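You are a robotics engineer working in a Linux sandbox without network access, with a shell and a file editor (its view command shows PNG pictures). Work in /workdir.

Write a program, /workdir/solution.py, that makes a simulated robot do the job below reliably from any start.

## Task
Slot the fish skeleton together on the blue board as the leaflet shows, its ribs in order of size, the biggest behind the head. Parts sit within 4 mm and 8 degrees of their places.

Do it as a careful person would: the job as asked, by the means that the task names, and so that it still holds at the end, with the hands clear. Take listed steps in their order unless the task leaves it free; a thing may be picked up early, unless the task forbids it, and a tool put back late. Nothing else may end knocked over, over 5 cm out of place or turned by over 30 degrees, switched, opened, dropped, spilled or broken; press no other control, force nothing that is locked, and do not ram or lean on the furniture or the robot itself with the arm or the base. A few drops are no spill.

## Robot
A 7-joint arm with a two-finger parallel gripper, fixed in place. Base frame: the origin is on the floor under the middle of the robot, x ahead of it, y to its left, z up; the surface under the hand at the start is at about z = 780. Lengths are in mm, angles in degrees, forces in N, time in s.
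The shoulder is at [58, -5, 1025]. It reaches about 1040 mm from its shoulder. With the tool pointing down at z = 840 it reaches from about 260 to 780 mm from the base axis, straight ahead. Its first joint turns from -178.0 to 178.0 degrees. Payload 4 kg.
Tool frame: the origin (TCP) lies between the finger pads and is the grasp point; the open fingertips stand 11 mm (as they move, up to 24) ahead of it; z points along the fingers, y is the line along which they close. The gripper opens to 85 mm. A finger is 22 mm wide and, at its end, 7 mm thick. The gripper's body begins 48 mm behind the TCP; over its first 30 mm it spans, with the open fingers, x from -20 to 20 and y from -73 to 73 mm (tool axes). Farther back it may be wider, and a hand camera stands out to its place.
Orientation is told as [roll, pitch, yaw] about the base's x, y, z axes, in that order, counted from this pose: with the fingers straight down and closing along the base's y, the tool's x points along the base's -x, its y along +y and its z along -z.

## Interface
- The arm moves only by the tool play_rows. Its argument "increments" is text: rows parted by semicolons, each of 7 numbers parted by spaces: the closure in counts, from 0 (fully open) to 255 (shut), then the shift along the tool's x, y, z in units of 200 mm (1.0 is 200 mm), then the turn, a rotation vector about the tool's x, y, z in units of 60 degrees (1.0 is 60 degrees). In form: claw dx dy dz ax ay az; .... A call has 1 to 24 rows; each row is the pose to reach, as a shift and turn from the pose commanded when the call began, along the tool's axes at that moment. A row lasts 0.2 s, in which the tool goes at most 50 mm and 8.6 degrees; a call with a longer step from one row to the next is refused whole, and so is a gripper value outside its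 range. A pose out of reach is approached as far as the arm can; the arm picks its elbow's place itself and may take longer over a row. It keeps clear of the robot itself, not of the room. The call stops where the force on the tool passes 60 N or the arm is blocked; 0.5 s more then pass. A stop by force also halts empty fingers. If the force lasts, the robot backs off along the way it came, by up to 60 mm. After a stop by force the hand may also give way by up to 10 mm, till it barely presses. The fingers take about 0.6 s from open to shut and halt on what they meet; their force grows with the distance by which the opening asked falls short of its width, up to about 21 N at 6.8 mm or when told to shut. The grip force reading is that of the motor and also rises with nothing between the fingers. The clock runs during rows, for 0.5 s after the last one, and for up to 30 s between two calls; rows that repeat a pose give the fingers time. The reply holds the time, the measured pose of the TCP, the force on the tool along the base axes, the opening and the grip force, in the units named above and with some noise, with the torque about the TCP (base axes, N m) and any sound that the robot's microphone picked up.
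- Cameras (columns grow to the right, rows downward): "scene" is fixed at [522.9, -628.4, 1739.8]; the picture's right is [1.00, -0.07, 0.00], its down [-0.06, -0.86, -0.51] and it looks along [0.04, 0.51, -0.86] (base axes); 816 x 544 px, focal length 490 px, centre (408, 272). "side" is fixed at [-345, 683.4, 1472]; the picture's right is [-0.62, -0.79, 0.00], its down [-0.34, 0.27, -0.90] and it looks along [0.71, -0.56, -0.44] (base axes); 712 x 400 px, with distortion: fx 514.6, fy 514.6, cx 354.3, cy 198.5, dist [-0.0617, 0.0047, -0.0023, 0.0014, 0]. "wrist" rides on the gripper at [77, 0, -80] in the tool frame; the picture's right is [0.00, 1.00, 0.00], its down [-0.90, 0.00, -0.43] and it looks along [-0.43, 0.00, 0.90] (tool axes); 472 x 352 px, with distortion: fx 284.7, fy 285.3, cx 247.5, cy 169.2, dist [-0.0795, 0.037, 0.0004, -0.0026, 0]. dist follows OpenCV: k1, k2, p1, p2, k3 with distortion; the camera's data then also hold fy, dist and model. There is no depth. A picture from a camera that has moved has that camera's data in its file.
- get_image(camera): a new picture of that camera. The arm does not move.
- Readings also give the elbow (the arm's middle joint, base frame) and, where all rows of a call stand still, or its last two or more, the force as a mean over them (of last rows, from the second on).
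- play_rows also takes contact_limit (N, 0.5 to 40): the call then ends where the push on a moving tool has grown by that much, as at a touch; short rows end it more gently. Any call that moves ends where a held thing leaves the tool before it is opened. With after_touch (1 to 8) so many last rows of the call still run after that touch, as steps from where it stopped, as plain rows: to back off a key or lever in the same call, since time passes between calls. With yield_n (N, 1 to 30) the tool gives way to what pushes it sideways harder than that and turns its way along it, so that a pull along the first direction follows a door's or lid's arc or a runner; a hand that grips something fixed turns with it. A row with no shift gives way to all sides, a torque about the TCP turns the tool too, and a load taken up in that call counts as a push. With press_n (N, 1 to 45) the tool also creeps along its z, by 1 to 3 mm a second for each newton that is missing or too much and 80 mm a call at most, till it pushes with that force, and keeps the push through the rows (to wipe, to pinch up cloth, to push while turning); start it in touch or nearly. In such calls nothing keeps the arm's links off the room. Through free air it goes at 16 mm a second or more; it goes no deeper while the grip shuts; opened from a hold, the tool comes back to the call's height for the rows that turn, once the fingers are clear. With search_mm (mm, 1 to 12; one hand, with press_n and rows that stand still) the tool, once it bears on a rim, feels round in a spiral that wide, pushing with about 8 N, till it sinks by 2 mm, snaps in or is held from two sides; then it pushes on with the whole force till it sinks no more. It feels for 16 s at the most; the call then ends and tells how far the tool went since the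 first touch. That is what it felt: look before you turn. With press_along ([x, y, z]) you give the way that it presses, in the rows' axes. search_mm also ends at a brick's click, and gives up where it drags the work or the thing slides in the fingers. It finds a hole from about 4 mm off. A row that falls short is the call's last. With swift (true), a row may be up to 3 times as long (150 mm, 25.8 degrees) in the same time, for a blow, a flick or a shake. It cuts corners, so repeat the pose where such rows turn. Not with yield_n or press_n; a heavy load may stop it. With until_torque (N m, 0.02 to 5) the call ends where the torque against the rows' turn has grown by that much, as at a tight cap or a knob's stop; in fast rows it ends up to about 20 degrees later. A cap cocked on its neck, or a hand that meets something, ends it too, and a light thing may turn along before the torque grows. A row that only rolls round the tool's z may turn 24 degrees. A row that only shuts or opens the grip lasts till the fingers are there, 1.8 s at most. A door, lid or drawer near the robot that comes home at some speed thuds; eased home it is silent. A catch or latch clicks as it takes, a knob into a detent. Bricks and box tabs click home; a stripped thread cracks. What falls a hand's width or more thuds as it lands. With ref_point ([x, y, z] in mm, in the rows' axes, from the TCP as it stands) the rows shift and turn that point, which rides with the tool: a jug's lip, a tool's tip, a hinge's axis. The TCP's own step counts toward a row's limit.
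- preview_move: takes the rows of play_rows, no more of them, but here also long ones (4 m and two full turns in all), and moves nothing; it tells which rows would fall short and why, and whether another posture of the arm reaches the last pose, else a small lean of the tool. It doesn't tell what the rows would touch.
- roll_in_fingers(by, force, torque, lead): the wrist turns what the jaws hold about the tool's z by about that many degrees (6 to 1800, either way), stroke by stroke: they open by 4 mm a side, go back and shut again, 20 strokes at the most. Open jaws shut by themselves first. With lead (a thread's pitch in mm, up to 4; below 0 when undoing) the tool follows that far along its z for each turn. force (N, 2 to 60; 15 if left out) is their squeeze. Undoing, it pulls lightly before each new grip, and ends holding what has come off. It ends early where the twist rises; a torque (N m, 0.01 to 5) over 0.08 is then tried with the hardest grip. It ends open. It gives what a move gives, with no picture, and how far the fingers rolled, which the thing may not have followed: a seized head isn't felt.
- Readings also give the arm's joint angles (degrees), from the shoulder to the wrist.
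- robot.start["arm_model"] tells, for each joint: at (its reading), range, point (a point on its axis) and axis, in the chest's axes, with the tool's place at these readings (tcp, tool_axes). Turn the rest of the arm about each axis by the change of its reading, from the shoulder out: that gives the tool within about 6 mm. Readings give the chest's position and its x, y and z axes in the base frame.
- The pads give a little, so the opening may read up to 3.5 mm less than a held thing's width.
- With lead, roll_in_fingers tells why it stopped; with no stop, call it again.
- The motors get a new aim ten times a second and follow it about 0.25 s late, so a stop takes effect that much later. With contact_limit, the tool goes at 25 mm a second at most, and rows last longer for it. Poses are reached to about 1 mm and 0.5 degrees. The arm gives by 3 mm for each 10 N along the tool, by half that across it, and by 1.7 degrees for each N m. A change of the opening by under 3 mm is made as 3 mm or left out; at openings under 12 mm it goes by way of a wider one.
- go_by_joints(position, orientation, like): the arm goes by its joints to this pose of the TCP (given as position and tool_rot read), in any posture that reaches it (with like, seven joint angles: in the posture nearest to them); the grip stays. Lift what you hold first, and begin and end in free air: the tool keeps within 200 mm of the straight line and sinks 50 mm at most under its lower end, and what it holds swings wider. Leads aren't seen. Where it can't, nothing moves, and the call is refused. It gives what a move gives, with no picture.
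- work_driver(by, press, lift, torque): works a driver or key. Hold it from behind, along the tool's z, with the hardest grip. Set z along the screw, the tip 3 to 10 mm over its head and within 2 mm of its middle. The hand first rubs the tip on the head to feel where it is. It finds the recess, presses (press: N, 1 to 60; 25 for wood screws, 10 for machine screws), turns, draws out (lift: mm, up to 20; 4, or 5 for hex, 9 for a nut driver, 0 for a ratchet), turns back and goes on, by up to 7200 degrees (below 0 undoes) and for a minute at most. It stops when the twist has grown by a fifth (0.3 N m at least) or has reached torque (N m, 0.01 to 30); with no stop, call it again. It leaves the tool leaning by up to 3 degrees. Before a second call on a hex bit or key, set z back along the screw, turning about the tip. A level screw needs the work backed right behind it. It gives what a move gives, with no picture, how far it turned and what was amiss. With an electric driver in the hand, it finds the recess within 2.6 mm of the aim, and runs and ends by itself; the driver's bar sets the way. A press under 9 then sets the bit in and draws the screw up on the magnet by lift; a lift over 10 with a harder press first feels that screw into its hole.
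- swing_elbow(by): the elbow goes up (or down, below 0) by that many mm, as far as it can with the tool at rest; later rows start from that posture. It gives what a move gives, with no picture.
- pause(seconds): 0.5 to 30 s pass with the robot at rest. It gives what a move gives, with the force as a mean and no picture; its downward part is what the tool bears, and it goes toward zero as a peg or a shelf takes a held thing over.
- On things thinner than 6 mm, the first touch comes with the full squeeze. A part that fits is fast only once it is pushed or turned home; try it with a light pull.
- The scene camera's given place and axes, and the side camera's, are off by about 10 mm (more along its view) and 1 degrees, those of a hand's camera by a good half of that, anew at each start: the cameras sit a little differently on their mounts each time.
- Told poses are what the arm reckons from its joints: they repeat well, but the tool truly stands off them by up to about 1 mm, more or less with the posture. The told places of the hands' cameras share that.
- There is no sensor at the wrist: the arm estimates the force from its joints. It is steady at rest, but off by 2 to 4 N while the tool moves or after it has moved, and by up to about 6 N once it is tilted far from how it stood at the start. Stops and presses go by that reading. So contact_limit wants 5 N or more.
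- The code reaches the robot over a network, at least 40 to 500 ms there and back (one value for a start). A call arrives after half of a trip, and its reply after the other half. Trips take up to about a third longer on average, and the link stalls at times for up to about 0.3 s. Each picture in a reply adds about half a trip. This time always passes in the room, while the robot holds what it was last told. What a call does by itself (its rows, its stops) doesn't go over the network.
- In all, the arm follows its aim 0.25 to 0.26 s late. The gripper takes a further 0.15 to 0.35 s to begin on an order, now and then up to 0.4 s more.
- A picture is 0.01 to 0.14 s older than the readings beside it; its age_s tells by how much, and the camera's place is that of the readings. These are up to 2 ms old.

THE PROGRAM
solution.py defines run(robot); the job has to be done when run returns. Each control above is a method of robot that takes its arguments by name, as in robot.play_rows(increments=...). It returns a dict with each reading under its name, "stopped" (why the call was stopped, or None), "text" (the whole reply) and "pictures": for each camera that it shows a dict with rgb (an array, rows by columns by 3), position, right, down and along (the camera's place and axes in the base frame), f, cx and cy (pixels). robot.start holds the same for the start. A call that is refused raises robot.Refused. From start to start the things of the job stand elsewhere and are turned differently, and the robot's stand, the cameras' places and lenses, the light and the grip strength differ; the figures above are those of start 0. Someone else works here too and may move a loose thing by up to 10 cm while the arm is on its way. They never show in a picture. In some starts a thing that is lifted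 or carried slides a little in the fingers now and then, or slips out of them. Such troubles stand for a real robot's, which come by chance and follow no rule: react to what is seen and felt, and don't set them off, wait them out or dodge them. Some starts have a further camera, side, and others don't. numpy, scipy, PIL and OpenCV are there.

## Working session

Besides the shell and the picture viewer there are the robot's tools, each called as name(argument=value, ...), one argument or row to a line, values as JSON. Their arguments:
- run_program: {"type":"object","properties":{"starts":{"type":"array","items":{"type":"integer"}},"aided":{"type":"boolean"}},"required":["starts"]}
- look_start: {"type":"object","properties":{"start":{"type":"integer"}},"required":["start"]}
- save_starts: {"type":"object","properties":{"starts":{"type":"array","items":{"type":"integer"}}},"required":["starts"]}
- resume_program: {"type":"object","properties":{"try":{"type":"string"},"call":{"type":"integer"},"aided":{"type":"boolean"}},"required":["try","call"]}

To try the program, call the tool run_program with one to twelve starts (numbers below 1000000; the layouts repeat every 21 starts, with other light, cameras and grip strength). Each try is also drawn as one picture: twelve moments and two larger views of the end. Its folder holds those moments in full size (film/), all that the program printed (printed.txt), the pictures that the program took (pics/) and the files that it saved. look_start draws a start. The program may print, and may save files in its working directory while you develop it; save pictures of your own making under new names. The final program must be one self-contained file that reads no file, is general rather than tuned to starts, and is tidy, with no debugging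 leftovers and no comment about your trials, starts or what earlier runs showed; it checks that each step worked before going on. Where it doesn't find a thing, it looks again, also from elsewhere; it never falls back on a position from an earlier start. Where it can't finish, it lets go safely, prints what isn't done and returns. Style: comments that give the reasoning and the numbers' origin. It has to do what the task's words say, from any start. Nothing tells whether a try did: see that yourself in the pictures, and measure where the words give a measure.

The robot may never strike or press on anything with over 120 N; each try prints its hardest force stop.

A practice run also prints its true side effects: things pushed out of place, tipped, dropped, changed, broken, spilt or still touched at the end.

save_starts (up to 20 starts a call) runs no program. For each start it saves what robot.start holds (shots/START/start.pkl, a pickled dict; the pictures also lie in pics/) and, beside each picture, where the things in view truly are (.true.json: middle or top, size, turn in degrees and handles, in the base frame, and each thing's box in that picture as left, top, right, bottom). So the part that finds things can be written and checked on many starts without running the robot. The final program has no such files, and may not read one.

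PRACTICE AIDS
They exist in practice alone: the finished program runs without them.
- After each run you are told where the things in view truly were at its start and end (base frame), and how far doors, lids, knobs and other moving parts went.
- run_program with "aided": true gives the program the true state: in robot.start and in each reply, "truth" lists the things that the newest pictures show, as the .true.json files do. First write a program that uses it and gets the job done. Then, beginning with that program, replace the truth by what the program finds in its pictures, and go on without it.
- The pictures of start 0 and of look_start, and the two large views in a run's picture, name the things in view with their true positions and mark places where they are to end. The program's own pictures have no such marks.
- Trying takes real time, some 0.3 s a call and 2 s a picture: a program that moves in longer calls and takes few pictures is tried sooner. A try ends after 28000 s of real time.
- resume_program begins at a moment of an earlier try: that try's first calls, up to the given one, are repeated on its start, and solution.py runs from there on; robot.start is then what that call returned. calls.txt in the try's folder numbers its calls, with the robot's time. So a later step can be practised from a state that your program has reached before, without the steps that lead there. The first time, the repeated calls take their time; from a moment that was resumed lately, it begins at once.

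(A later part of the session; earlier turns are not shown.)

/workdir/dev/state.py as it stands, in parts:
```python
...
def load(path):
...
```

```bash
cd /workdir && cat dev/joints.py; python3 dev/joints.py 030_start241 208 218; echo; python3 dev/joints.py 030_start262 178 186; python3 - <<'E'
import pickle
for run,a,b in (('030_start241',213,217),('030_start262',182,185)):
    log=pickle.load(open('/workdir/runs/%s/log.pkl'%run,'rb'))
    for n,k,kw,o in log[a:b+1]:
        print(n,k,{x:(y if x!='increments' else y[:400]) for x,y in kw.items()}); print('   ',o.get('position'),o.get('tool_rot'),o.get('width'),o.get('gripper_force'),o.get('wrist_force'),o.get('stopped'),list(o.get('pictures',{})))
    del log
E
```

```text
import pickle,sys
log=pickle.load(open('/workdir/runs/%s/log.pkl'%sys.argv[1],'rb'))
for n,k,kw,o in log[int(sys.argv[2]):int(sys.argv[3])]:
    if 'position' in o and k!='get_image': print(n,k,[round(v) for v in o['position']],[round(v) for v in o['tool_rot']],[round(v) for v in o['joint angles']],'elbow',[round(v) for v in o['elbow']],'OOR' if 'out of reach' in o['text'] else '',(o['stopped'] or '')[:30])
209 play_rows [86, -739, 971] [-4, 12, 32] [-81, 65, 31, 12, -20, 94, -58] elbow [112, -380, 1198]  
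211 play_rows [87, -739, 971] [-4, 12, 32] [-81, 65, 31, 12, -20, 94, -58] elbow [112, -380, 1198]  
212 play_rows [86, -738, 887] [0, 10, 33] [-81, 71, 30, 15, -20, 90, -58] elbow [117, -394, 1161]  
213 play_rows [82, -742, 850] [0, 10, 33] [-81, 73, 30, 18, -20, 86, -58] elbow [119, -398, 1148]  
214 play_rows [82, -742, 851] [0, 10, 33] [-81, 72, 30, 18, -20, 86, -58] elbow [119, -398, 1149]  
215 play_rows [81, -742, 876] [0, 10, 33] [-82, 73, 30, 12, -20, 92, -58] elbow [109, -400, 1146]  
216 play_rows [98, -731, 1011] [-7, 14, 32] [-78, 58, 30, 21, -17, 90, -58] elbow [128, -354, 1242]  stopped in row 5: the held thi
217 play_rows [102, -723, 1045] [-7, 14, 32] [-80, 59, 30, 12, -18, 98, -59] elbow [119, -358, 1238]  

178 play_rows [408, -454, 940] [-90, 0, 20] [-26, 59, 12, 134, -38, -94, -106] elbow [383, -160, 1242]  
180 play_rows [408, -454, 938] [-90, 0, 20] [-26, 59, 12, 134, -38, -94, -106] elbow [384, -161, 1239]  
181 play_rows [408, -454, 917] [-90, 0, 20] [-26, 63, 11, 133, -38, -96, -108] elbow [396, -167, 1215]  
182 play_rows [409, -454, 878] [-91, 0, 20] [-26, 70, 10, 130, -40, -99, -110] elbow [413, -178, 1168]  
183 play_rows [409, -454, 876] [-90, 0, 20] [-26, 70, 10, 130, -41, -98, -110] elbow [413, -177, 1170]  
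184 play_rows [396, -421, 876] [28, 16, 47] [-48, 63, -17, 42, -153, -105, 80] elbow [304, -285, 1215]  
185 play_rows [396, -420, 1056] [12, 18, 42] [-48, 44, -18, 44, -152, -108, 79] elbow [250, -223, 1327]  
213 play_rows {'increments': '206 -0.000047 0.000088 0.036076 -0.000442 -0.000303 -0.000138; 206 -0.000095 0.000176 0.072151 -0.000884 -0.000605 -0.000276; 206 -0.000142 0.000264 0.108227 -0.001326 -0.000908 -0.000414; 206 -0.000190 0.000352 0.144303 -0.001768 -0.001211 -0.000551; 206 -0.000237 0.000440 0.180378 -0.002211 -0.001514 -0.000689', 'contact_limit': 8}
    [81.5, -741.9, 849.9] [0.0, 10.2, 33.0] 16.7 0.0 [-2.1, -0.5, 2.3] None []
214 play_rows {'increments': '255 0.000000 0.000000 -0.000000 -0.000000 0.000000 0.000000; 255 0.000000 0.000000 -0.000000 -0.000000 0.000000 0.000000'}
    [81.6, -742.0, 851.1] [0.0, 10.2, 33.0] 6.1 41.3 [-0.9, -0.4, 0.5] None []
215 play_rows {'increments': '255 0.003780 0.000000 -0.021334 -0.000000 0.000000 0.000000; 255 0.007560 0.000000 -0.042669 -0.000000 0.000000 0.000000; 255 0.011339 0.000000 -0.064003 -0.000000 0.000000 0.000000; 255 0.014829 0.000000 -0.083697 0.000937 0.000580 0.000166; 255 0.018318 0.000000 -0.103390 0.001873 0.001161 0.000332; 255 0.021807 0.000000 -0.123083 0.002810 0.001741 0.000498; 255 0.021807 0.000000 -0.123083 0.002'}
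    [80.8, -741.9, 876.0] [0.0, 10.2, 33.0] 6.1 0.1 [-2.5, -2.7, 0.9] None []
216 play_rows {'increments': '255 0.029895 -0.000443 -0.166860 0.021526 0.013339 0.003821; 255 0.059790 -0.000887 -0.333721 0.046738 0.028962 0.008297; 255 0.089685 -0.001330 -0.500581 0.076240 0.047243 0.013534; 255 0.119580 -0.001773 -0.667441 0.109380 0.067778 0.019417; 255 -0.071132 -0.000655 -0.701612 0.102974 0.063190 0.002621; 255 -0.261844 0.000463 -0.735784 0.096658 0.058500 -0.014180; 255 -0.452556 0.001581 -0.769955'}
    [97.5, -730.8, 1011.0] [-6.7, 14.1, 32.0] 0.0 34.7 [-4.2, -0.3, 1.3] stopped in row 5: the held thing left the tool; the commanded pose is now the measured one []
217 play_rows {'increments': '255 0.000000 0.000000 -0.045000 -0.000000 -0.000000 0.000000; 255 0.000000 0.000000 -0.090000 -0.000000 -0.000000 0.000000; 255 -0.000000 0.000000 -0.135000 -0.000000 -0.000000 0.000000; 255 0.000000 0.000000 -0.180000 0.000730 0.000429 0.000134; 255 0.000000 0.000000 -0.180000 0.000730 0.000429 0.000134'}
    [102.4, -722.7, 1044.9] [-6.7, 13.9, 32.1] 0.0 34.5 [-4.6, -0.2, 0.9] None []
182 play_rows {'increments': '255 0.000056 0.009764 -0.000055 -0.000010 0.000030 0.000010; 255 0.000111 0.019529 -0.000110 -0.000020 0.000061 0.000019; 255 0.000167 0.029293 -0.000165 -0.000030 0.000091 0.000029; 255 0.000222 0.039057 -0.000219 -0.000040 0.000121 0.000039; 255 0.000278 0.048822 -0.000274 -0.000050 0.000152 0.000049; 255 0.000334 0.058586 -0.000329 -0.000061 0.000182 0.000058; 255 0.000389 0.068351 -0.000384 -0', 'contact_limit': 8}
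    [408.7, -454.4, 878.2] [-90.6, -0.1, 20.3] 27.9 26.9 [-1.4, -1.9, 1.0] None []
183 play_rows {'increments': '142 -0.000000 0.000000 0.000000 0.000000 -0.000000 -0.000000; 142 -0.000000 0.000000 0.000000 0.000000 -0.000000 -0.000000'}
    [408.7, -454.2, 876.2] [-90.1, -0.2, 19.8] 38.0 0.1 [-0.8, -1.6, -2.3] None []
184 play_rows {'increments': '142 0.000000 0.000000 -0.009474 -0.095104 0.014082 -0.035032; 142 0.000000 0.000000 -0.018947 -0.190396 0.026563 -0.070366; 142 0.000000 0.000000 -0.028421 -0.285878 0.037449 -0.105903; 142 0.000000 0.000000 -0.037895 -0.381557 0.046748 -0.141546; 142 0.000000 0.000000 -0.047368 -0.477437 0.054467 -0.177196; 142 0.000000 0.000000 -0.056842 -0.573523 0.060614 -0.212754; 142 0.000000 0.000000 -0.066'}
    [396.0, -420.7, 876.3] [27.5, 16.1, 46.9] 38.0 0.3 [2.1, 0.7, -0.5] None []
185 play_rows {'increments': '142 0.050910 0.079789 -0.152379 -0.000000 -0.000000 -0.000000; 142 0.101820 0.159579 -0.304758 0.034825 -0.000030 0.011619; 142 0.152730 0.239368 -0.457137 0.087840 -0.000076 0.029307; 142 0.203640 0.319158 -0.609516 0.145875 -0.000127 0.048671; 142 0.254550 0.398947 -0.761895 0.243363 -0.000212 0.081197; 142 0.254550 0.398947 -0.761895 0.243363 -0.000212 0.081197'}
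    [396.0, -420.4, 1055.7] [11.5, 18.2, 42.1] 38.0 0.1 [0.0, 0.5, 0.0] None []
```

```bash
cd /workdir && cat src/60_job.py
```

```text
# ---------------------------------------------------------------- the job

class Job:
    def __init__(self, robot):
        self.robot, self.arm = robot, Arm(robot)
        self.scene = Scene(robot, self.arm)
        self.grip = None        # by which the held part was taken
        self.failures = 0       # of steps since then
        self.mishap = None      # where the last step failed, until things there have been looked at
        self.patience = 40      # failed steps that may still be put up with; a fall costs about three
        self.random = np.random.default_rng(0)

    def glance(self, base, doubt):
        """Looks from where the hand is; tells whether the base seems to be where it was."""
        view = self.scene.snap()
        # A hand that leans far doesn't have the base in sight.
        return view.camera[2, 2] > -0.55 or self.scene.follow(base, view, doubt)

    def come_over(self, base, tool, opening=None):
        """Travels to above a pose, which is given on the base, and makes sure of the base from there."""
        scene, old = self.scene, base.place
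        scene.go(base.place @ tool, opening, stay_up=True)
        if base is not scene.table and not self.glance(base, 10):
            scene.find_again(base)
            if length((inverse(old) @ base.place)[:3, 3]) > 10 or abs(wrap(yaw_of(old) - yaw_of(base.place))) > 3:
                raise Moved
            scene.go(base.place @ tool, opening, stay_up=True)
        goal = base.place @ tool
        self.arm.move(self.arm.within_reach(not_below(goal, self.arm.aim[2, 3])))
        if not self.arm.feel(self.arm.within_reach(goal), 8, 8):
            raise Trouble("the hand met something on its way down")

    def pick(self, part, planner, grip, across, opening):
        arm, scene, base = self.arm, self.scene, part.base
        on_base = part.seat @ turned_about(grip.pivot if across else UP, (across, 0, 0)) @ grip.tool
        self.come_over(base, on_base @ pose((0, 0, -BACK)), opening)
        tool = base.place @ on_base
        if not grip.on_bed:
            reached = arm.feel(tool, 8, 8)
        else:
            # The part is too thin to trust its height to a picture: feel for what it lies on.
            normal = part.place[:3, 1] * np.sign(part.place[2, 1])
            forward = (tip_at(grip.width) - tip_at(opening)) * tool[:3, 2]
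            reached = arm.feel(pose(forward + 4 * normal) @ tool, 5, 8)
            touched = reached and not arm.feel(pose(forward - 4 * normal) @ tool, 1, 6)
            bed = (arm.tool[:3, 3] - tool[:3, 3] - forward) @ normal + 0.6 if touched else -2
            note("bed", reached, touched, bed)
            if reached:
                tool = pose(bed * normal) @ tool
                arm.move(tool)
        if not reached:
            raise Trouble("the fingers met something beside the %s" % part.name)
        arm.grip(0)
        note("gripped", arm.width, grip.width, arm.reply["wrist_force"])
        # The pads give by up to 3.5 mm, and a part that is taken aslant holds them apart.
        if not arm.holding or abs(arm.width - grip.width) > 4.5:
            arm.grip(opening)
            raise Trouble("the fingers didn't get the %s" % part.name)
        if grip.by_faces:
            # The pads square and centre the part; within its own plane it stays as it stood.
            error = inverse(tool) @ arm.tool
            held = grip.tool @ pose(error[:3, 3] * [1, 0, 1], turn_of(error) * [0, 1, 0])
        else:
            held = inverse(part.place) @ arm.tool
            held = held @ pose((0, (inverse(held) @ grip.tool)[1, 3], 0))
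        out = raised(pose(planner.swung(grip, across, tool)[:3, 3] - tool[:3, 3]) @ arm.aim, SLOT_DEPTH)
        part.put(None, inverse(held))
        scene.held, self.grip, self.failures = part, grip, 0
        arm.move(arm.within_reach(out), arm.within_reach(raised(out, 12)), step=6)

    def insert(self, part, base, seat, depth):
        """Lowers the held part into a seat, which it enters `depth` mm above."""
        arm, scene, by_faces = self.arm, self.scene, self.grip.by_faces

        def goal(height, aside=0.0):
            return raised(base.place @ seat @ pose((0, aside, 0)) @ inverse(part.seat), height)

        def short():
            """How far the part would be over its seat if it hadn't slid in the fingers."""
            return arm.tool[2, 3] - goal(0)[2, 3]

        def sink(aside=0.0):
            arm.feel(goal(depth - 6, aside), 2.5 if by_faces else 1.2, 6)
            note("entered", aside, short(), arm.reply["wrist_force"], bool(arm.reply["stopped"]))
            if short() < depth - 3:
                arm.feel(goal(-2, aside), 4 if by_faces else 2, 8)
                note("pushed", short(), arm.reply["wrist_force"], bool(arm.reply["stopped"]))

        def press(force, **options):
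            down = (-arm.aim[2, :3]).tolist()
            arm.play([arm.aim] * (3 if options else 6), press_n=force, press_along=down, **options)
            note("searched" if options else "pressed", short(), arm.reply["wrist_force"])

        self.come_over(base, inverse(base.place) @ goal(depth + 18))
        self.glance(base, 4)
        arm.move(goal(depth + 15))
        sink()
        # Up to 8 mm short, it is home and has slid in the fingers. Beyond, it may as well be on the rim.
        if depth == SLOT_DEPTH and short() > 8:
            # A touch beside the slot tells where its foot is.
            over = short() + SLOT_DEPTH + 3
            arm.move(goal(over), goal(over, 8), step=8)
            if arm.feel(goal(depth - 6, 8), 2.5 if by_faces else 1.2, 6):
                raise Trouble("the %s's foot isn't where it should be" % part.name)
            note("gauged", short() - depth)
            part.seat = inverse(arm.tool) @ raised(arm.tool @ part.seat, depth - short())
            # The slot leaves 0.3 mm a side, less than the arm is good for, so it is tried to and fro.
            for aside in (0, 0.7, -0.7, 1.4, -1.4, 0.3, -0.3, 2.1, -2.1):
                arm.move(raised(arm.aim, 3), goal(depth + 3, aside), step=8)
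                sink(aside)
                if short() < depth - 3:
                    break
        for _ in range(2):
            if (by_faces and short() > 8) or (part.plate is SPINE and short() > 3):
                before = short()
                press(7, search_mm=4)
                if short() > before - 2:
                    break
        if by_faces and short() > 1:
            press(10)
        # A rib or the backbone may be home and have slid by nearly the grip's depth. This far down
        # it can't fall, and a look will tell the rest.
        if short() > (8 if depth == SLOT_DEPTH else 30):
            arm.move(arm.within_reach(raised(arm.aim, depth + 10)), step=10)
            raise Trouble("the %s didn't go home" % part.name)
        self.let_go(base, seat)
        scene.inspect(base, [part])
        if part in scene.lost:
            raise Trouble("the %s isn't seen in its seat" % part.name)

    def let_go(self, base, seat):
        self.arm.grip(Planner.release(self.grip))
        self.scene.held.put(base, seat)
        self.scene.held = None
        self.arm.move(self.arm.within_reach(self.arm.aim @ pose((0, 0, -BACK))), step=12)

    def lay_down(self, part, planner):
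        """Puts the held part on free table."""
        tool = planner.free_spot(self.grip, inverse(part.seat))
        note("lay down", tool[:3, 3], tool[:3, 2])
        self.come_over(self.scene.table, raised(tool, 25))
        self.arm.feel(raised(tool, -15), 2, 6)
        self.let_go(None, self.arm.tool @ part.seat)

    def drag(self, part, tool, shift):
        """Slides the part along under the shut fingertips."""
        arm = self.arm
        self.come_over(self.scene.table, tool @ pose((0, 0, -BACK)), 0)
        arm.feel(raised(tool, 6), 5, 6)
        arm.feel(raised(tool, -10), 1.5, 6)
        note("on it", arm.tool[:3, 3] - tool[:3, 3], arm.reply["wrist_force"])
        start = arm.aim  #dev
        count = int(length(shift) / 4) + 1
        for first in range(0, count, 24):
            left = shift * (1 - first / count)
            rows = [pose(left * k / (count - first)) @ arm.aim for k in range(1, min(count - first, 24) + 1)]
            arm.play(rows, press_n=6, press_along=(-arm.aim[2, :3]).tolist())
        note("dragged", arm.tool[:3, 3] - start[:3, 3], arm.reply["wrist_force"])
        part.put(None, pose(shift) @ part.place)
        arm.move(raised(arm.aim, 5), raised(arm.aim, 5) @ pose((0, 0, -BACK)), step=12)
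        self.scene.review(part.middle)

    def take(self, part, due, random):
        """Picks the part up, or else drags it into the open; tells whether either could be done."""
        scene = self.scene
        if part.base is scene.strip:
            scene.find_again(scene.strip)
        planner = Planner(scene, part, due, random)
        plan = planner.pick()
        if plan is not None:
            self.pick(part, planner, *plan)
        elif part.base is scene.table:
            plan = planner.drag()
            if plan is not None:
                self.drag(part, *plan)
        return plan is not None

    def deliver(self, due, random):
        """Brings the held part to its seat; failing that to a spare slot, and at last to the table."""
        part = self.scene.held
        planner = Planner(self.scene, part, due and self.failures < 2, random)
        target = planner.target(self.grip, inverse(part.seat)) if self.failures < self.grip.tries else None
        if target is None:
            self.lay_down(part, planner)
        else:
            self.insert(part, *target[1:])

    def advance(self, part, random):
        """Makes one move towards seating the part; tells whether there was any to make."""
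        scene = self.scene
        if scene.held is not None:
            self.deliver(scene.held is part and scene.is_due(part), random)
            return True
        if not scene.is_due(part):
            return False
        if part in scene.lost:
            scene.seek()
            return part not in scene.lost
        # Where it can't be taken, other fallen parts may be in the way.
        others = sorted((p for p in scene.table.parts if p is not part), key=lambda p: length(p.middle - part.middle))
        return any(self.take(each, each is part, random) for each in [part] + others)

    def look_over(self):
        """Checks the parts on the board, with the hand empty so that it hides none."""
        scene = self.scene
        if scene.held is not None:
            self.lay_down(scene.held, Planner(scene, scene.held, False))
        scene.inspect(scene.board, filter(scene.is_placed, scene.parts))

    def persist(self, limit, step):
        """Repeats a step, which is told its number, while it fails or answers that there is more to do."""
        scene = self.scene
        for number in range(limit):
            try:
                self.recover()
                if not step(number):
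                    return
            except Moved:
                pass
            except Trouble as trouble:
                note("TROUBLE", trouble)
                self.mishap, self.failures = self.arm.tool[:3, 3], self.failures + 1
                if isinstance(trouble, Slipped):
                    fallen = self.arm.tool @ scene.held.seat
                    scene.held.put(None, raised(fallen, BASE_Z - apply(fallen, scene.held.plate.middle)[2]))
                    scene.held, self.arm.holding = None, False
                self.patience -= 1
                if self.patience < 0:
                    raise

    def recover(self):
        """Backs off after a step that failed and, with the hand empty, looks at all around again."""
        arm, scene = self.arm, self.scene
        if self.mishap is None:
            return
        try:
            if scene.held is None:
                arm.move(arm.aim @ pose((0, 0, -BACK)), step=12)
            scene.rise()
        except Slipped:
            raise
        except Trouble:
            arm.take_posture()
        if scene.held is None:
            arm.grip(FULLY_OPEN)
            scene.review(self.mishap)
        self.mishap = None

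    def explore(self):
        """Finds everything; starts afresh where that fails, as when a thing is moved meanwhile."""
        for attempts_left in (2, 1, 0):
            try:
                self.scene = Scene(self.robot, self.arm)
                self.arm.take_posture()
                return self.scene.explore()
            except Trouble as trouble:
                note("TROUBLE", trouble)
                if not attempts_left:
                    raise

    def assemble(self):
        """Places the parts in the leaflet's order, then looks them over and sees to what is amiss."""
        scene = self.scene
        for attempt in range(4):
            for part in scene.parts:
                note("PART", part.name)
                # Two moves seat a part that stands ready; one that has fallen takes about four a try.
                self.persist(36, lambda move: self.advance(part, self.random if attempt or move > 1 else None))
            self.persist(3, lambda _: self.look_over())
            if all(map(scene.is_placed, scene.parts)):
                break

    def withdraw(self):
        """Lays down what may still be held and takes the open hand clear."""
        arm, scene = self.arm, self.scene
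        if scene.held is not None:
            try:
                self.lay_down(scene.held, Planner(scene, scene.held, False))
            except Trouble as trouble:
                print("Setting the %s down right here: %s." % (scene.held.name, trouble))
                arm.holding = False
                arm.feel(raised(arm.aim, TABLE_Z - arm.aim[2, 3]), 4, 6)
                self.let_go(None, arm.tool @ scene.held.seat)
        scene.rise(80)
        arm.grip(FULLY_OPEN)

    def run(self):
        try:
            self.explore()
            self.assemble()
        except Trouble as trouble:
            print("Stopped: %s." % trouble)
        try:
            self.withdraw()
        except Trouble as trouble:
            print("The hand isn't clear: %s." % trouble)
        missing = [part.name for part in self.scene.parts if not self.scene.is_placed(part)]
        note("NOT DONE", missing)
        print("Not in place: %s." % ", ".join(missing) if missing else "The skeleton is complete.")


def note(*items):
    pass


def run(robot):
    Job(robot).run()
```

```bash
cd /workdir && cat src/40_arm.py; grep -n "within_reach" src/*.py
```

```text
# ---------------------------------------------------------------- the arm

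DOWN = pose(turn=(180, 0, 0))       # fingers down, camera on the far side: joint 7 is at 0
TOOL_AT_ZERO = np.diag([-1.0, 1.0, -1.0])
CAMERA = pose((77, 0, -80), (0, -25.5, 0))      # its place and line of sight, from the description
TIP = 24.0                          # the nearly shut fingertips stand this far ahead of the TCP
PAD = 11.0                          # half the width of a finger
FULLY_OPEN = 85.0
SIXTH_LIMIT, SEVENTH_LIMIT = 108.0, 160.0       # joints 6 and 7 end at 117 and 175 degrees


class Trouble(Exception):
    """A step didn't go as planned; the text says what was seen or felt."""


class Slipped(Trouble):
    """The held part has left the fingers."""


class Moved(Exception):
    """A base has been found somewhere else, so the step has to be planned anew."""


def tip_at(opening):
    """How far the fingertips stand ahead of the TCP; they come forward as they shut."""
    return TIP - 13 * (opening / FULLY_OPEN) ** 2.5


@lru_cache(maxsize=None)
def hand_plates(opening):
    """Pads, linkages, gripper base with its cable box, camera and wrist module, from pictures."""
    inner, tip = opening / 2, tip_at(opening)
    across = pose(turn=np.full(3, 120 / np.sqrt(3)))    # outlines in the tool's y-z plane
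    pad = [(inner, tip), (inner + 7, tip), (inner + 12.5, tip - 6), (inner + 12.5, tip - 38),
           (inner, tip - 38)]
    linkage = [(inner, tip - 38), (inner + 12.5, tip - 38), (inner + 30, tip - 45),
               (inner + 35, tip - 52), (61 + 0.28 * inner, -66 - 0.4 * inner), (36, -100), (0, -100),
               (0, -48)]
    blocks = ((box(-8, -191, 92, 216), 76), (box(68, -100, 60, 36), 30), (box(40, -150, 80, 36), 100))
    return ([Plate([[(side * y, z) for y, z in ring]], thick, OTHER, OTHER, across)
             for ring, thick in ((pad, 2 * PAD), (linkage, 36)) for side in (1, -1)]
            + [Plate([ring], thick, OTHER, OTHER, pose(turn=(90, 0, 0))) for ring, thick in blocks])


def hand_bodies(tool, opening):
    return [(plate, tool) for plate in hand_plates(round(2 * opening) / 2)]


def heading_and_lean(tool):
    """Splits an orientation into a turn about the vertical and a lean about a level axis."""
    axis = np.cross([0, 0, -1.0], tool[:3, 2])
    lean = axis / max(length(axis), 1e-9) * np.degrees(np.arctan2(length(axis), -tool[2, 2]))
    return yaw_of(pose(turn=-lean) @ tool), lean


def tool_pose(position, heading, lean=(0, 0, 0)):
    return pose(position, lean) @ flat(yaw=heading) @ DOWN


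class Arm:
    """Moves to poses in the base frame and keeps the newest readings."""

    def __init__(self, robot):
        self.robot, self.model = robot, robot.start["arm_model"]
        self.joints = joints = np.array(self.model["point"]) + robot.start["chest position"]
        tcp = np.array(self.model["tcp"]) + robot.start["chest position"]
        self.shoulder = np.r_[joints[0, :2], joints[1, 2]]
        self.hand_length = length(joints[5] - tcp)
        self.upper, self.fore = length(joints[3] - joints[1]), length(joints[5] - joints[3])
        # 4 mm short of the stretched arm, where the elbow still bends by 12 degrees.
        self.span = self.upper + self.fore - 4
        self.claw, self.holding = 0, False
        self._read(robot.start, known=False)
        self.first_tool = self.tool

    def _read(self, reply, known):
        """Keeps a reply, and the estimate of the commanded pose from which rows count.

        Each move lands about 0.5 mm off at random, so the commanded pose is carried along and
        only drawn towards the readings; after a stop it is taken from them anew.
        """
        self.reply, self.width = reply, reply["width"]
        self.tool = pose(reply["position"])
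        self.tool[:3, :3] = Rotation.from_euler("xyz", reply["tool_rot"], degrees=True).as_matrix() @ TOOL_AT_ZERO
        error = inverse(self.aim) @ self.tool if known else None
        if not known or length(error[:3, 3]) > 6:
            self.aim, self.readings = self.tool, 1
        else:
            self.readings = min(self.readings + 1, 8)
            self.aim = self.aim @ pose(error[:3, 3] / self.readings, turn_of(error) / self.readings)
        return reply

    def call(self, control, **arguments):
        try:
            return control(**arguments)
        except self.robot.Refused as refusal:
            raise Trouble("the robot refused a move: %s" % refusal) from None

    def azimuth(self, position):
        return np.degrees(np.arctan2(position[1] - self.shoulder[1], position[0] - self.shoulder[0]))

    def ahead(self, azimuth, radius, height):
        return apply(flat(*self.shoulder[:2], yaw=azimuth), (radius, 0, height))

    def outward_lean(self, position, angle):
        return apply(flat(yaw=self.azimuth(position)), (0, -angle, 0))

    def overreach(self, tool):
        """How far the wrist would lie beyond the arm's span."""
        return length(apply(tool, (0, 0, -self.hand_length)) - self.shoulder) - self.span

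    def wrist_joints(self, tool):
        """How far joints 5, 6 and 7 are from their middles at a pose, with the elbow on top."""
        line = apply(tool, (0, 0, -self.hand_length)) - self.shoulder
        left, reach = np.array([-line[1], line[0], 0]) / length(line[:2]), length(line)
        bend = np.arccos(np.clip((self.fore ** 2 + reach ** 2 - self.upper ** 2) / (2 * self.fore * reach), -1, 1))
        forearm = line * np.cos(bend) + np.cross(left, line) * np.sin(bend)
        hinge = np.cross(forearm, tool[:3, 2])
        return angle_between(hinge, left), angle_between(forearm, tool[:3, 2]), angle_between(hinge, -tool[:3, 1])

    def strain(self, tool):
        """How far joint 7 is from its middle at a pose; infinite where the arm can't take it."""
        if not -0.6 * self.span < self.overreach(tool) < 0.1:       # the elbow bends by 135 degrees at most
            return np.inf
        fifth, sixth, seventh = self.wrist_joints(tool)
        # Under 15 degrees in joint 6 the wrist is nearly straight and its other joints race.
        return seventh if fifth < 150 and 15 < sixth < SIXTH_LIMIT and seventh < SEVENTH_LIMIT else np.inf

    def within_reach(self, tool):
        """The pose, leaning outwards about the TCP just as far as the arm's span and joint 6 need."""
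        position = tool[:3, 3].copy()
        for _ in range(40):
            # A degree brings the wrist 5.4 mm nearer at most.
            angle = max(self.overreach(tool) / 5.5, (self.wrist_joints(tool)[1] - SIXTH_LIMIT - 1) / 2)
            if angle < 0.01:
                break
            tool = turned_about(position, self.outward_lean(position, max(angle, 0.02))) @ tool
        return tool

    def rows_to(self, start, goal, step):
        """Poses along the straight line, turning the way that keeps joint 7 off its ends."""
        (h0, lean0), (h1, lean1) = heading_and_lean(start), heading_and_lean(goal)
        p0, p1 = start[:3, 3], goal[:3, 3]
        h0 = self.azimuth(p0) + wrap(h0 - self.azimuth(p0))
        h1 = self.azimuth(p1) + wrap(h1 - self.azimuth(p1))
        a0, a1, half = self.azimuth(p0), self.azimuth(p1), (p0 + p1) / 2
        if abs(a1 - a0) > 60 and length(half[:2] - self.shoulder[:2]) < 360:
            # The straight line would pass too near the robot itself.
            half = tool_pose(self.ahead((a0 + a1) / 2, 500, half[2]), (h0 + h1) / 2, (lean0 + lean1) / 2)
            return self.rows_to(start, half, step) + self.rows_to(half, goal, step)
        count = int(max(length(p1 - p0) / step, np.hypot(h1 - h0, length(lean1 - lean0)) / 6)) + 1
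        while True:
            rows = [self.within_reach(tool_pose(p0 + u * (p1 - p0), h0 + u * (h1 - h0),
                                                lean0 + u * (lean1 - lean0)))
                    for u in np.linspace(0, 1, count + 1)]
            if count > 200 or all(length(turn_of(inverse(a) @ b)) < 7.5 for a, b in zip(rows, rows[1:])):
                return rows[1:]
            count += count // 3 + 1

    def play(self, rows, **options):
        """Runs poses as rows; tells whether all of them ran."""
        for first in range(0, len(rows), 24):
            steps = [inverse(self.aim) @ row for row in rows[first:first + 24]]
            text = "; ".join("%d " % self.claw + " ".join(
                "%.6f" % v for v in np.r_[s[:3, 3] / 200, turn_of(s) / 60]) for s in steps)
            reply = self.call(self.robot.play_rows, increments=text, **options)
            self.aim = self.aim @ steps[-1]
            ran = not reply["stopped"] and "out of reach" not in reply["text"]
            self._read(reply, known=ran and "press_n" not in options)
            if self.holding and ("left the tool" in (reply["stopped"] or "") or self.width < PLY / 2):
                raise Slipped("it slipped out of the fingers")
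            if not ran:
                return False
        return True

    def move(self, *goals, step=40.0, opening=None):
        """Goes through the goals in free air and comes to rest at the last."""
        if opening is not None:
            self.claw = self.claw_for(opening)
        rows = [self.aim]
        for goal in goals:
            rows += self.rows_to(rows[-1], goal, step)
        # One more row lets the arm, which follows 0.25 s late, stand before a picture.
        if not self.play(rows[1:] + rows[-1:]):
            raise Trouble("the arm stopped on its way: %s" % (self.reply["stopped"] or "out of reach"))

    def feel(self, goal, step, limit):
        """Creeps to the goal; tells whether it got there without a touch of `limit` N."""
        return self.play(self.rows_to(self.aim, goal, step), contact_limit=limit)

    @staticmethod
    def claw_for(opening):
        """Counts for an opening: 220 gives 11.2 mm, and each count less 0.345 mm more."""
        return 255 if opening == 0 else int(np.clip(round(220 - (opening - 11.2) / 0.345), 0, 255))

    def grip(self, opening):
        self.claw, self.holding = self.claw_for(opening), False
        self.play([self.aim] * 2)
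        self.holding = opening == 0 and self.width > PLY / 2

    def tool_at(self, angles):
        """The tool's pose at some joint angles, by the robot's model of its arm."""
        moved = np.eye(4)
        for point, axis, turn in zip(self.joints, self.model["axis"], angles - np.array(self.model["at"])):
            moved = moved @ turned_about(point, turn * np.array(axis))
        return moved @ self.first_tool

    def go_by_joints(self, tool, like):
        orientation = Rotation.from_matrix(tool[:3, :3] @ TOOL_AT_ZERO).as_euler("xyz", degrees=True)
        self._read(self.call(self.robot.go_by_joints, position=tool[:3, 3].tolist(),
                             orientation=orientation.tolist(), like=like.tolist()), known=False)

    def take_posture(self):
        """Brings the elbow on top and joint 7 to its middle, from where all the table is in reach."""
        if self.tool[2, 3] < TABLE_Z + 370:
            self.play([self.aim @ pose((0, 0, -k * 30)) for k in (1, 2, 3)])
        azimuth, height = self.azimuth(self.tool[:3, 3]), np.clip(self.tool[2, 3], TABLE_Z + 370, TABLE_Z + 420)
        like = np.array([azimuth, 25, 0, 50, 0, 105, 0])
        try:
            self.go_by_joints(tool_pose(self.ahead(azimuth, 480, height), azimuth), like)
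        except Trouble:
            # In one move the tool may stray too far from the straight line, but not in short ones.
            for angles in np.linspace(self.reply["joint angles"], like, 6)[1:]:
                self.go_by_joints(not_below(self.tool_at(angles), height), angles)

    def is_flipped(self):
        """Whether the shoulder or the wrist has passed through its straight position."""
        angles = self.reply["joint angles"]
        return abs(angles[2]) > 90 or angles[5] < 0

    def raise_elbow(self):
        """The elbow sinks to the side over many moves, and the wrist's joints then come to their ends."""
        if abs(self.reply["joint angles"][2]) > 35:
            self._read(self.call(self.robot.swing_elbow, by=200), known=False)

    def looking_at(self, target, distance, heading, lean=(0, 0, 0)):
        """The pose from which the wrist camera has the target in its middle."""
        for _ in range(4):
            turned = tool_pose((0, 0, 0), heading, lean)
            tool = self.within_reach(pose(target - apply(turned @ CAMERA, (0, 0, distance))) @ turned)
            heading, lean = heading_and_lean(tool)
        return tool


src/40_arm.py:129:    def within_reach(self, tool):
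src/40_arm.py:153:            rows = [self.within_reach(tool_pose(p0 + u * (p1 - p0), h0 + u * (h1 - h0),
src/40_arm.py:240:            tool = self.within_reach(pose(target - apply(turned @ CAMERA, (0, 0, distance))) @ turned)
src/55_scene.py:79:            height += max(floor - self.lowest([arm.within_reach(ends[0])] + arm.rows_to(*ends, 80)), 0)
src/60_job.py:30:        self.arm.move(self.arm.within_reach(not_below(goal, self.arm.aim[2, 3])))
src/60_job.py:31:        if not self.arm.feel(self.arm.within_reach(goal), 8, 8):
src/60_job.py:70:        arm.move(arm.within_reach(out), arm.within_reach(raised(out, 12)), step=6)
src/60_job.py:125:            arm.move(arm.within_reach(raised(arm.aim, depth + 10)), step=10)
src/60_job.py:136:        self.arm.move(self.arm.within_reach(self.arm.aim @ pose((0, 0, -BACK))), step=12)
```

```bash
cd /workdir && cat src/58_plan.py
```

```text
# ---------------------------------------------------------------- choosing grips

BACK = 36.0     # the fingers come in and leave along their length over this distance
ROOM = 3.0      # the least gap between the hand and other things


class Grip:
    """A way to hold a part: the tool's pose in the part's frame and the width between the pads.

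    `pivot` is the pads' middle for a grip by the faces, and None for one by the edges.
    `on_bed` tells that the fingertips go down to what the part lies on, `askew` that the pads
    don't meet it squarely.
    """

    def __init__(self, tool, width, cost, pivot=None, on_bed=False, askew=False):
        self.tool, self.width, self.cost, self.pivot, self.on_bed = tool, width, cost, pivot, on_bed
        self.by_faces = pivot is not None
        self.opening = width + 10
        # Tries at a slot: held by its edges, a part turns at each bump; held askew, it sits unsurely.
        self.tries = 3 if self.by_faces else 0 if askew else 1


def face_grip(point, along, beyond, cost):
    """The grips whose pads meet at a point of the part and go `beyond` it, leaning within its plane."""
    return [Grip(pose(point, (0, along, 0)) @ flat(yaw=flip) @ DOWN @ pose((0, 0, beyond - TIP)), PLY, cost, point)
            for flip in (0, 180)]


@lru_cache(maxsize=None)
def face_grips(plate, loose):
    """Grips by the faces: at the top with any lean, and for a fallen part anywhere and from any side."""
    height = plate.high[1]
    # A deep grip outlasts a slide, but on a rib the fingertips stay 2.5 mm over the backbone's bar,
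    # and the linkages over its neighbour.
    half = min(14, (height / 2 - BAR - 2.5) / 2)
    x, z, beyond = {SPINE: (RIB_X[3] + 13.5, SPINE_Z, 16), PROP: (0, 74, 15), WEED: (0, 57, 15)}.get(
        plate, (0, height - half, half))
    grips = [grip for along in range(-50, 51, 2)
             for grip in face_grip((x, 0, z), along, beyond, abs(along) / (3 if plate is SPINE else 6))]
    if loose:
        itself = Obstacles([Part("", plate, None, np.eye(4))])
        points, _ = plate.grid(14)
        # Further from its middle, the part's weight would turn it between the pads.
        arm = length(points - plate.middle)
        usable = (plate.beside(points[:, [0, 2]]) < -3) & (arm < (30 if plate is SPINE else 60))
        grips += [grip for point, cost in zip(points[usable], 10 + arm[usable] / 10) for along in range(0, 360, 15)
                  for grip in face_grip(point, along, 8, cost)
                  if itself.gap(hand_bodies(grip.tool, PLY)[4:], 12) >= 12]
    return grips


def fingertips(lean, opening):
    """The tool's pose, leaning about y, whose fingertips stand on the origin with most of their overlap there."""
    turned = pose(turn=(0, lean, 0)) @ DOWN
    corner = apply(turned, (PAD * np.sign(lean), 0, tip_at(opening)))
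    slope = np.tan(np.radians(abs(lean)))
    # The middle of a finger's cross-section 4 mm over its lowest corner.
    middle = np.sign(lean) * (4 * slope - min(4 / slope, 2 * PAD * np.cos(np.arctan(slope)))) / 2 if lean else 0
    return pose(-corner - [middle, 0, 0]) @ turned


def edge_holds(plate):
    """Where two edges are parallel or nearly so: (middle, width, turn of the fingers, cost), best first."""
    if plate is SPINE:
        return [((x, 0, SPINE_Z), 2 * BAR, 0, abs(x + 12) / 20) for x in RIB_X[[3, 2, 4]] + 13.5]
    heights = {PROP: (76, 12), WEED: (50, 10)}.get(plate, plate.high[1] * np.array([0.5, 0.62, 0.38]))
    return [((0, 0, z), 2 * plate.border[np.abs(plate.border[:, 2] - z) < 7, 0].max(), 90, 2.0 * (k > 0))
            for k, z in enumerate(heights)]


@lru_cache(maxsize=None)
def edge_grips(plate, loose):
    """Grips by the edges where the fingers have room to pass the part; they may lean across it without twisting it."""
    holds = [] if plate is SPINE else edge_holds(plate)[:3 if loose else 1]
    itself = Obstacles([Part("", plate, None, np.eye(4))])
    grips = []
    for point, width, _, cost in holds:
        for lean in range(-180, 180, 10) if loose else range(-30, 31):
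            for beyond, yaw in product((12, 4), (90, -90)):
                tool = pose(point, (lean, 0, 0)) @ flat(yaw=yaw) @ DOWN @ pose((0, 0, beyond - tip_at(width)))
                if itself.gap(hand_bodies(tool, width + 10)[2:], ROOM) >= ROOM:
                    grips.append(Grip(tool, width, cost + min(abs(lean), 40) / 20 + (12 - beyond) / 2))
    return grips


@lru_cache(maxsize=None)
def bed_grips(plate):
    """Grips by the edges of a part that lies on a face, with the fingertips 0.8 mm over its bed.

    Those that lean towards the part's top let the hand stand it up by leaning the other way.
    """
    grips = []
    for point, width, yaw, cost in edge_holds(plate):
        for side in (1, -1):
            # The frame in which the part lies flat with that side up; the fingers close along y.
            bed = pose(point, (-90 * side, 0, 0)) @ flat(z=0.8 - PLY / 2, yaw=yaw)
            grips += [Grip(bed @ fingertips(lean, width) @ flat(yaw=flip), width, cost + abs(lean) / 20, on_bed=True)
                      for lean in (0, 25, -25, 42, -42, 52, -52) for flip in (0, 180)]
    return grips


@lru_cache(maxsize=None)
def bar_grips():
    """Grips that lean across the backbone's bar, for where that lies hollow and out of a square grip's reach."""
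    grips = []
    for (point, width, _, cost), side, flip in product(edge_holds(SPINE), (1, -1), (0, 180)):
        for across, overlap in product((6, -6, 12, -12, 18, -18, 24, -24, 32, -32), (6, 3.5)):
            # The fingertips pass the top of the farther edge by the overlap.
            slope = np.radians(abs(across))
            beyond = BAR * np.sin(slope) - PLY / 2 * np.cos(slope) + overlap
            tool = pose(point, (across - 90 * side, 0, 0)) @ flat(z=-beyond) @ fingertips(0, width) @ flat(yaw=flip)
            grips.append(Grip(tool, width, cost + 12 + abs(across) / 2 - overlap, askew=True))
    return grips


class Obstacles:
    """The table, the bases and some parts, for telling how near other bodies come to them."""

    def __init__(self, parts, bases=()):
        self.bases = bases
        points = [np.zeros((0, 3))] + [apply(thing.place, thing.plate.border) for thing in [*parts, *bases]]
        for part in parts:
            inner, outside = part.plate.grid(7)
            points.append(apply(part.place, inner[outside == 0]))
        self.points = np.vstack(points)

    def gap(self, bodies, enough=8.0):
        """The least distance to any of the bodies, if it is under `enough`."""
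        def nearest(plate, place, points):
            points = apply(inverse(place @ plate.frame), points)
            near = ((points > plate.low - enough) & (points < plate.high + enough)).all(1)
            return plate.distance(points[near]).min() if near.any() else enough

        for plate, place in bodies:
            border = apply(place, plate.border)
            near = ((self.points > border.min(0) - enough) & (self.points < border.max(0) + enough)).all(1)
            enough = min(enough, nearest(plate, place, self.points[near]))
            low = border[border[:, 2] < BASE_Z + enough]
            if len(low) and self.bases:
                enough = min(enough, low[:, 2].min() - TABLE_Z, *(nearest(b.plate, b.place, low) for b in self.bases))
        return enough

    def room(self, tools, opening):
        """The hand's least gap in the poses. The pads may come within 0.4 mm, as they must at a table."""
        room = 8.0
        for tool in tools:
            hand = hand_bodies(tool, opening)
            room = self.gap(hand[2:], min(room, self.gap(hand[:2], room) + ROOM - 0.4))
            if room < ROOM:
                break
        return room

    def cover(self, plate, place):
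        """Whether something is right over a part, so that it can't be lifted."""
        back = inverse(place @ plate.frame)
        points, up = apply(back, self.points), back[:3, 2]
        if abs(up[2]) < 0.2:
            return False
        height = points[:, 2] / up[2]
        under = (points - height[:, None] * up)[height > 6 + 5 / abs(up[2])]
        # 2 mm of doubt, or the backbone would seem to cover a rib that sits astride it.
        return (plate.beside(under[plate.inside(under)]) < -2).sum() > 3


def way_in(tool):
    """Poses of the hand as it comes down from above and then in along its fingers, last first."""
    return ([tool @ pose((0, 0, -back)) for back in np.linspace(0, BACK, 4)]
            + [raised(tool @ pose((0, 0, -BACK)), height) for height in (25, 55, 90, 130)])


def way_up(tool):
    return [raised(tool, height) for height in (0, 15, 35, 60, 90, 130)]


class Planner:
    """Chooses how to take a part and where to bring it, given the scene as it is now.

    A part goes to its seat if one grip can do that; else to a spare slot, where it can be taken
    anew from above; else to a free spot of the table, turned so that it can be stood up.
    Costs count in degrees of lean, roughly.
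    """

    SPARE, TABLE_SPOT = 30.0, 60.0

    def __init__(self, scene, part, due, random=None):
        self.scene, self.arm, self.part, self.due = scene, scene.arm, part, due
        self.random = random        # shuffles the costs, so that what has failed isn't just repeated
        others = scene.standing_parts(but=part)
        self.obstacles = Obstacles(others, scene.bases)
        self.in_the_way = Obstacles([other for other in others if not scene.is_placed(other)
                                     or other.plate is part.plate])

    def jitter(self):
        return 0.0 if self.random is None else self.random.uniform(0, 4)

    def seats(self):
        """Where the part may go: (cost, base, seat, how deep it slides in)."""
        scene, part = self.scene, self.part
        seats, depth = scene.final_seats(part)
        options = [(length(apply(scene.board.place, seat[:3, 3]) - part.middle) / 100, scene.board, seat, depth)
                   for seat in seats if self.due]
        if part.base in scene.bases:
            return options
        if part.plate is SPINE:
            # With its other face up it can only be brought in the wrong way round, to be turned then.
            return options + [(self.SPARE, scene.board, flat(yaw=180) @ seats[0], depth)] * self.due
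        for base in scene.blocks + [scene.strip]:
            for slot in base.slots:
                top = base.place @ slot @ pose((0, 0, part.plate.high[1])) @ DOWN
                far = max(self.arm.overreach(raised(top, SLOT_DEPTH)), 0)
                options += [(self.SPARE + far / 3, base, slot @ flat(yaw=flip), SLOT_DEPTH) for flip in (0, 180)]
        return options

    def target(self, grip, held, limit=np.inf):
        """The cheapest seat for the part when the tool has the pose `held` on it, or None."""
        options = []
        for cost, base, seat, depth in self.seats():
            tool = base.place @ seat @ held
            cost += max(self.arm.strain(tool), self.arm.strain(raised(tool, depth + 14))) / 100
            # A camera that hangs low under a leaning hand sees little of where the part goes.
            cost += max(-tool[2, 0], 0) * 10 * grip.by_faces + self.jitter()
            if cost < limit and (tool[2, 2] < -0.55 or self.part.plate is SPINE):
                options.append((cost, base, seat, depth))
        best = None
        for cost, base, seat, depth in sorted(options, key=lambda option: option[0]):
            place = base.place @ seat
            if cost < limit and self.in_the_way.gap([(self.part.plate, m) for m in way_up(place)[:3]]) > 2:
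                room = min(self.obstacles.room(way_in(place @ held), self.release(grip)),
                           self.obstacles.room(way_up(place @ held), grip.width))
                if room >= ROOM and cost + 6 - min(room, 6) < limit:
                    limit = cost + 6 - min(room, 6)
                    best = limit, base, seat, depth
        return best

    @staticmethod
    def release(grip):
        """The opening that lets go: a rib's neighbour leaves the fingers no more than 13.5 mm."""
        return 13.5 if grip.by_faces else grip.opening

    def cross_lean(self, grip):
        """The least lean across the part with which the arm gets to a grip: (degrees, tool's pose)."""
        for across in sorted(np.arange(-16, 16.1, 0.5), key=abs) if grip.by_faces else [0]:
            tool = self.part.place @ turned_about(grip.pivot if across else UP, (across, 0, 0)) @ grip.tool
            if max(self.arm.strain(tool), self.arm.strain(raised(tool, SLOT_DEPTH))) < np.inf:
                return across, tool
        return None, None

    def pick(self):
        """The best grip: (grip, lean across the part, opening on the way in), or None."""
        part, options = self.part, []
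        loose = part.base is self.scene.table
        if loose and self.obstacles.cover(part.plate, part.place):
            return None
        grips = face_grips(part.plate, loose) + edge_grips(part.plate, loose)
        if loose:
            grips += bed_grips(part.plate) + (bar_grips() if part.plate is SPINE else [])
        for grip in (grip for grip in grips if (part.place @ grip.tool)[2, 2] < -0.4):
            across, tool = self.cross_lean(grip)
            if across is not None and tool[2, 2] < -0.5:
                # Beyond a slot's play of 2.6 degrees the part jams and tilts its base as it is
                # lifted. The empty strip doesn't mind, but a block tips its ribs out.
                jam = max(abs(across) - 2.5, 0) * (20 if part.base in self.scene.blocks else 0.5)
                cost = grip.cost + 10 * (not grip.by_faces) + 6 * grip.on_bed + abs(across) + jam
                cost += self.arm.strain(tool) / 100 + 4 * (1 + tool[2, 2]) + self.jitter()
                options.append((cost, grip, across, tool))
        best, limit = None, np.inf
        for cost, grip, across, tool in sorted(options, key=lambda option: option[0]):
            if cost >= limit:
                break
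            opening = grip.opening + 30 * np.tan(np.radians(abs(across)))
            room = self.obstacles.room(way_in(tool), opening + 3 * loose)
            if room >= ROOM:
                room = min(room, self.obstacles.room([tool] + way_up(self.swung(grip, across, tool))[1:], grip.width))
            if room >= ROOM:
                cost += 2 * max(6 - room, 0)
                target = self.target(grip, grip.tool, limit - cost) if grip.tries else None
                cost += target[0] if target else self.TABLE_SPOT if loose else np.inf
                if cost < limit:
                    best, limit = (grip, across, opening), cost
                    why = cost, room, target and target[1].name  #dev
        if best:
            note("grip", part.name, "faces" if best[0].by_faces else "edges", best[0].tool[:3, 2], best[0].tool[:3, 0], best[1], why)
        return best

    def swung(self, grip, across, tool):
        """Where the tool should go as the part leaves its slot: taken aslant, it swings about its foot."""
        if not across:
            return tool
        foot = apply(self.part.place, turned_about(grip.pivot, (across, 0, 0))[:3, 3])
        return flat(*0.7 * (self.part.place[:3, 3] - foot)[:2]) @ tool

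    def free_spot(self, grip, held):
        """The tool's pose that lays the held part flat on free table, if it can so that it can be stood up."""
        scene, arm, plate = self.scene, self.arm, self.part.plate
        # The face that the hand is on comes up.
        side = 1 if held[1, 2] < 0 else -1
        lying = pose(turn=(90 * side, 0, 0)) @ pose(-plate.middle)
        # The hand can lean by 48 degrees at the table; the part falls through the rest as it is let go.
        lean = heading_and_lean(lying @ held)[1]
        tilt = pose(turn=lean * min(48 / max(length(lean), 1) - 1, 0)) @ lying
        # Fingertips that reach past the part meet the table before it does.
        tilt = raised(tilt, -min(apply(place, body.border)[:, 2].min()
                                 for body, place in [(plate, tilt)] + hand_bodies(tilt @ held, grip.width)))
        onward = [again for again in sorted(bed_grips(plate), key=lambda again: again.cost)
                  if (lying @ again.tool)[2, 2] < 0 and self.target(again, again.tool)]
        spots = np.mgrid[-300:800:25, -800:800:25, TABLE_Z:TABLE_Z + 1].reshape(3, -1).T
        spots = spots[(length(spots[:, :2] - arm.shoulder[:2]) < 700) & (scene.table.plate.beside(spots) < -60)]
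        spots = sorted((spot for spot in spots if self.obstacles.gap([(BEDDING, flat(*spot))], 4) >= 4),
                       key=lambda spot: length(spot - arm.tool[:3, 3]) + 20 * self.jitter())

        def is_free(at):
            place = at @ lying
            return (scene.table.plate.beside(apply(place, plate.border[::8])).max() < -20
                    and self.obstacles.gap([(plate, raised(place, 25))], 21) > 20
                    and self.obstacles.gap([(plate, raised(place, 12))], 9) > 8.9)

        def can_hold(tool, opening, limit):
            return (max(arm.strain(tool), arm.strain(raised(tool, 25))) < limit
                    and self.obstacles.room(way_in(raised(tool, 3)), opening) > 4)

        for choices in (onward[:4], None):
            for spot, yaw in product(spots, sorted(range(0, 360, 15), key=lambda _: self.jitter())):
                at = flat(*spot, yaw)
                # The next grip gets some margin, as the part never lands just where it should.
                if (arm.strain(at @ tilt @ held) < 150 and is_free(at) and can_hold(at @ tilt @ held, grip.opening, 150)
                        and (choices is None or any(can_hold(raised(at @ lying @ again.tool, PLY / 2),
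                                                             again.opening + 10, 130) for again in choices))):
                    return at @ tilt @ held
        raise Trouble("there is no free spot on the table for the %s" % self.part.name)

    def lies_free(self, place):
        """Whether the part could be taken by its edges, once it has sunk flat under this pose."""
        plate = self.part.plate
        level = self.scene.lying(plate, place)
        if self.obstacles.cover(plate, level) or self.obstacles.gap([(plate, raised(level, 6))], 6) < 5.5:
            return False
        tools = [(grip, level @ grip.tool) for grip in bed_grips(plate) if grip.cost < 0.1]
        return any(tool[2, 2] < -0.9 and self.arm.strain(raised(tool, SLOT_DEPTH)) < np.inf
                   and self.obstacles.room(way_in(raised(tool, 4)), grip.opening + 14) > 6 for grip, tool in tools)

    def drag(self):
        """How to slide a part that can't be taken into the open: (pose of the shut fingers on it, shift)."""
        plate, place = self.part.plate, self.part.place
        inner, outside = plate.grid(12)
        # Pressed higher up than a base's edge, the part would push over what it leans on.
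        points = apply(place, inner)
        low = points[:, 2] - self.scene.floor(points) < BASE_HEIGHT + PLY
        inner = inner[(outside == 0) & low & (abs(place[2, 1]) > 0.6)]
        touches = []
        for point in inner[np.argsort(length(inner - plate.middle))][:12]:
            on_top = apply(place, point) + UP * PLY / 2 / abs(place[2, 1])
            for lean in (0, 25, -25, 45, -45, 58, -58):
                for yaw in range(0, 360, 30):
                    tool = flat(*on_top, yaw) @ fingertips(lean, 0)
                    cost = length(point - plate.middle) / 3 + abs(lean) / 5 + self.arm.strain(tool) / 100
                    if cost < np.inf:
                        touches.append((cost + self.jitter(), tool))
        touches = (tool for _, tool in sorted(touches, key=lambda touch: touch[0])
                   if self.obstacles.room(way_in(tool), 0) > 4)
        # Where the part gets free, sliding in each direction for as long as nothing is in its way.
        start, shifts = self.obstacles.gap([(plate, raised(place, 4))], 2), []
        for yaw in range(0, 360, 20):
            for distance in range(15, 241, 15):
                shift = flat(*apply(flat(yaw=yaw), (distance, 0, 0)))
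                if (self.obstacles.gap([(plate, raised(shift @ place, 4))], 2) < min(start, 2) * 0.7
                        or not self.scene.table.plate.inside(apply(shift @ place, plate.border)).all()):
                    break
                if self.lies_free(shift @ place):
                    shifts.append((distance + 10 * self.jitter(), shift[:3, 3] * (1 + 10 / distance)))
                    break
        for tool in islice(touches, 25):
            for _, shift in sorted(shifts, key=lambda each: each[0]):
                way = [pose(shift * share) @ tool for share in np.linspace(0, 1, 8)]
                if self.arm.strain(way[-1]) < np.inf and self.obstacles.room(way + way_in(way[-1]), 0) >= ROOM:
                    note("drag", self.part.name, tool[:3, 3], tool[:3, 2], shift, len(shifts))
                    return tool, shift
        note("no drag", len(shifts))
        return None


BEDDING = Plate([box(0, 0, 70, 70)], 20, OTHER, OTHER, flat(z=15))     # the least that a lying part needs
```

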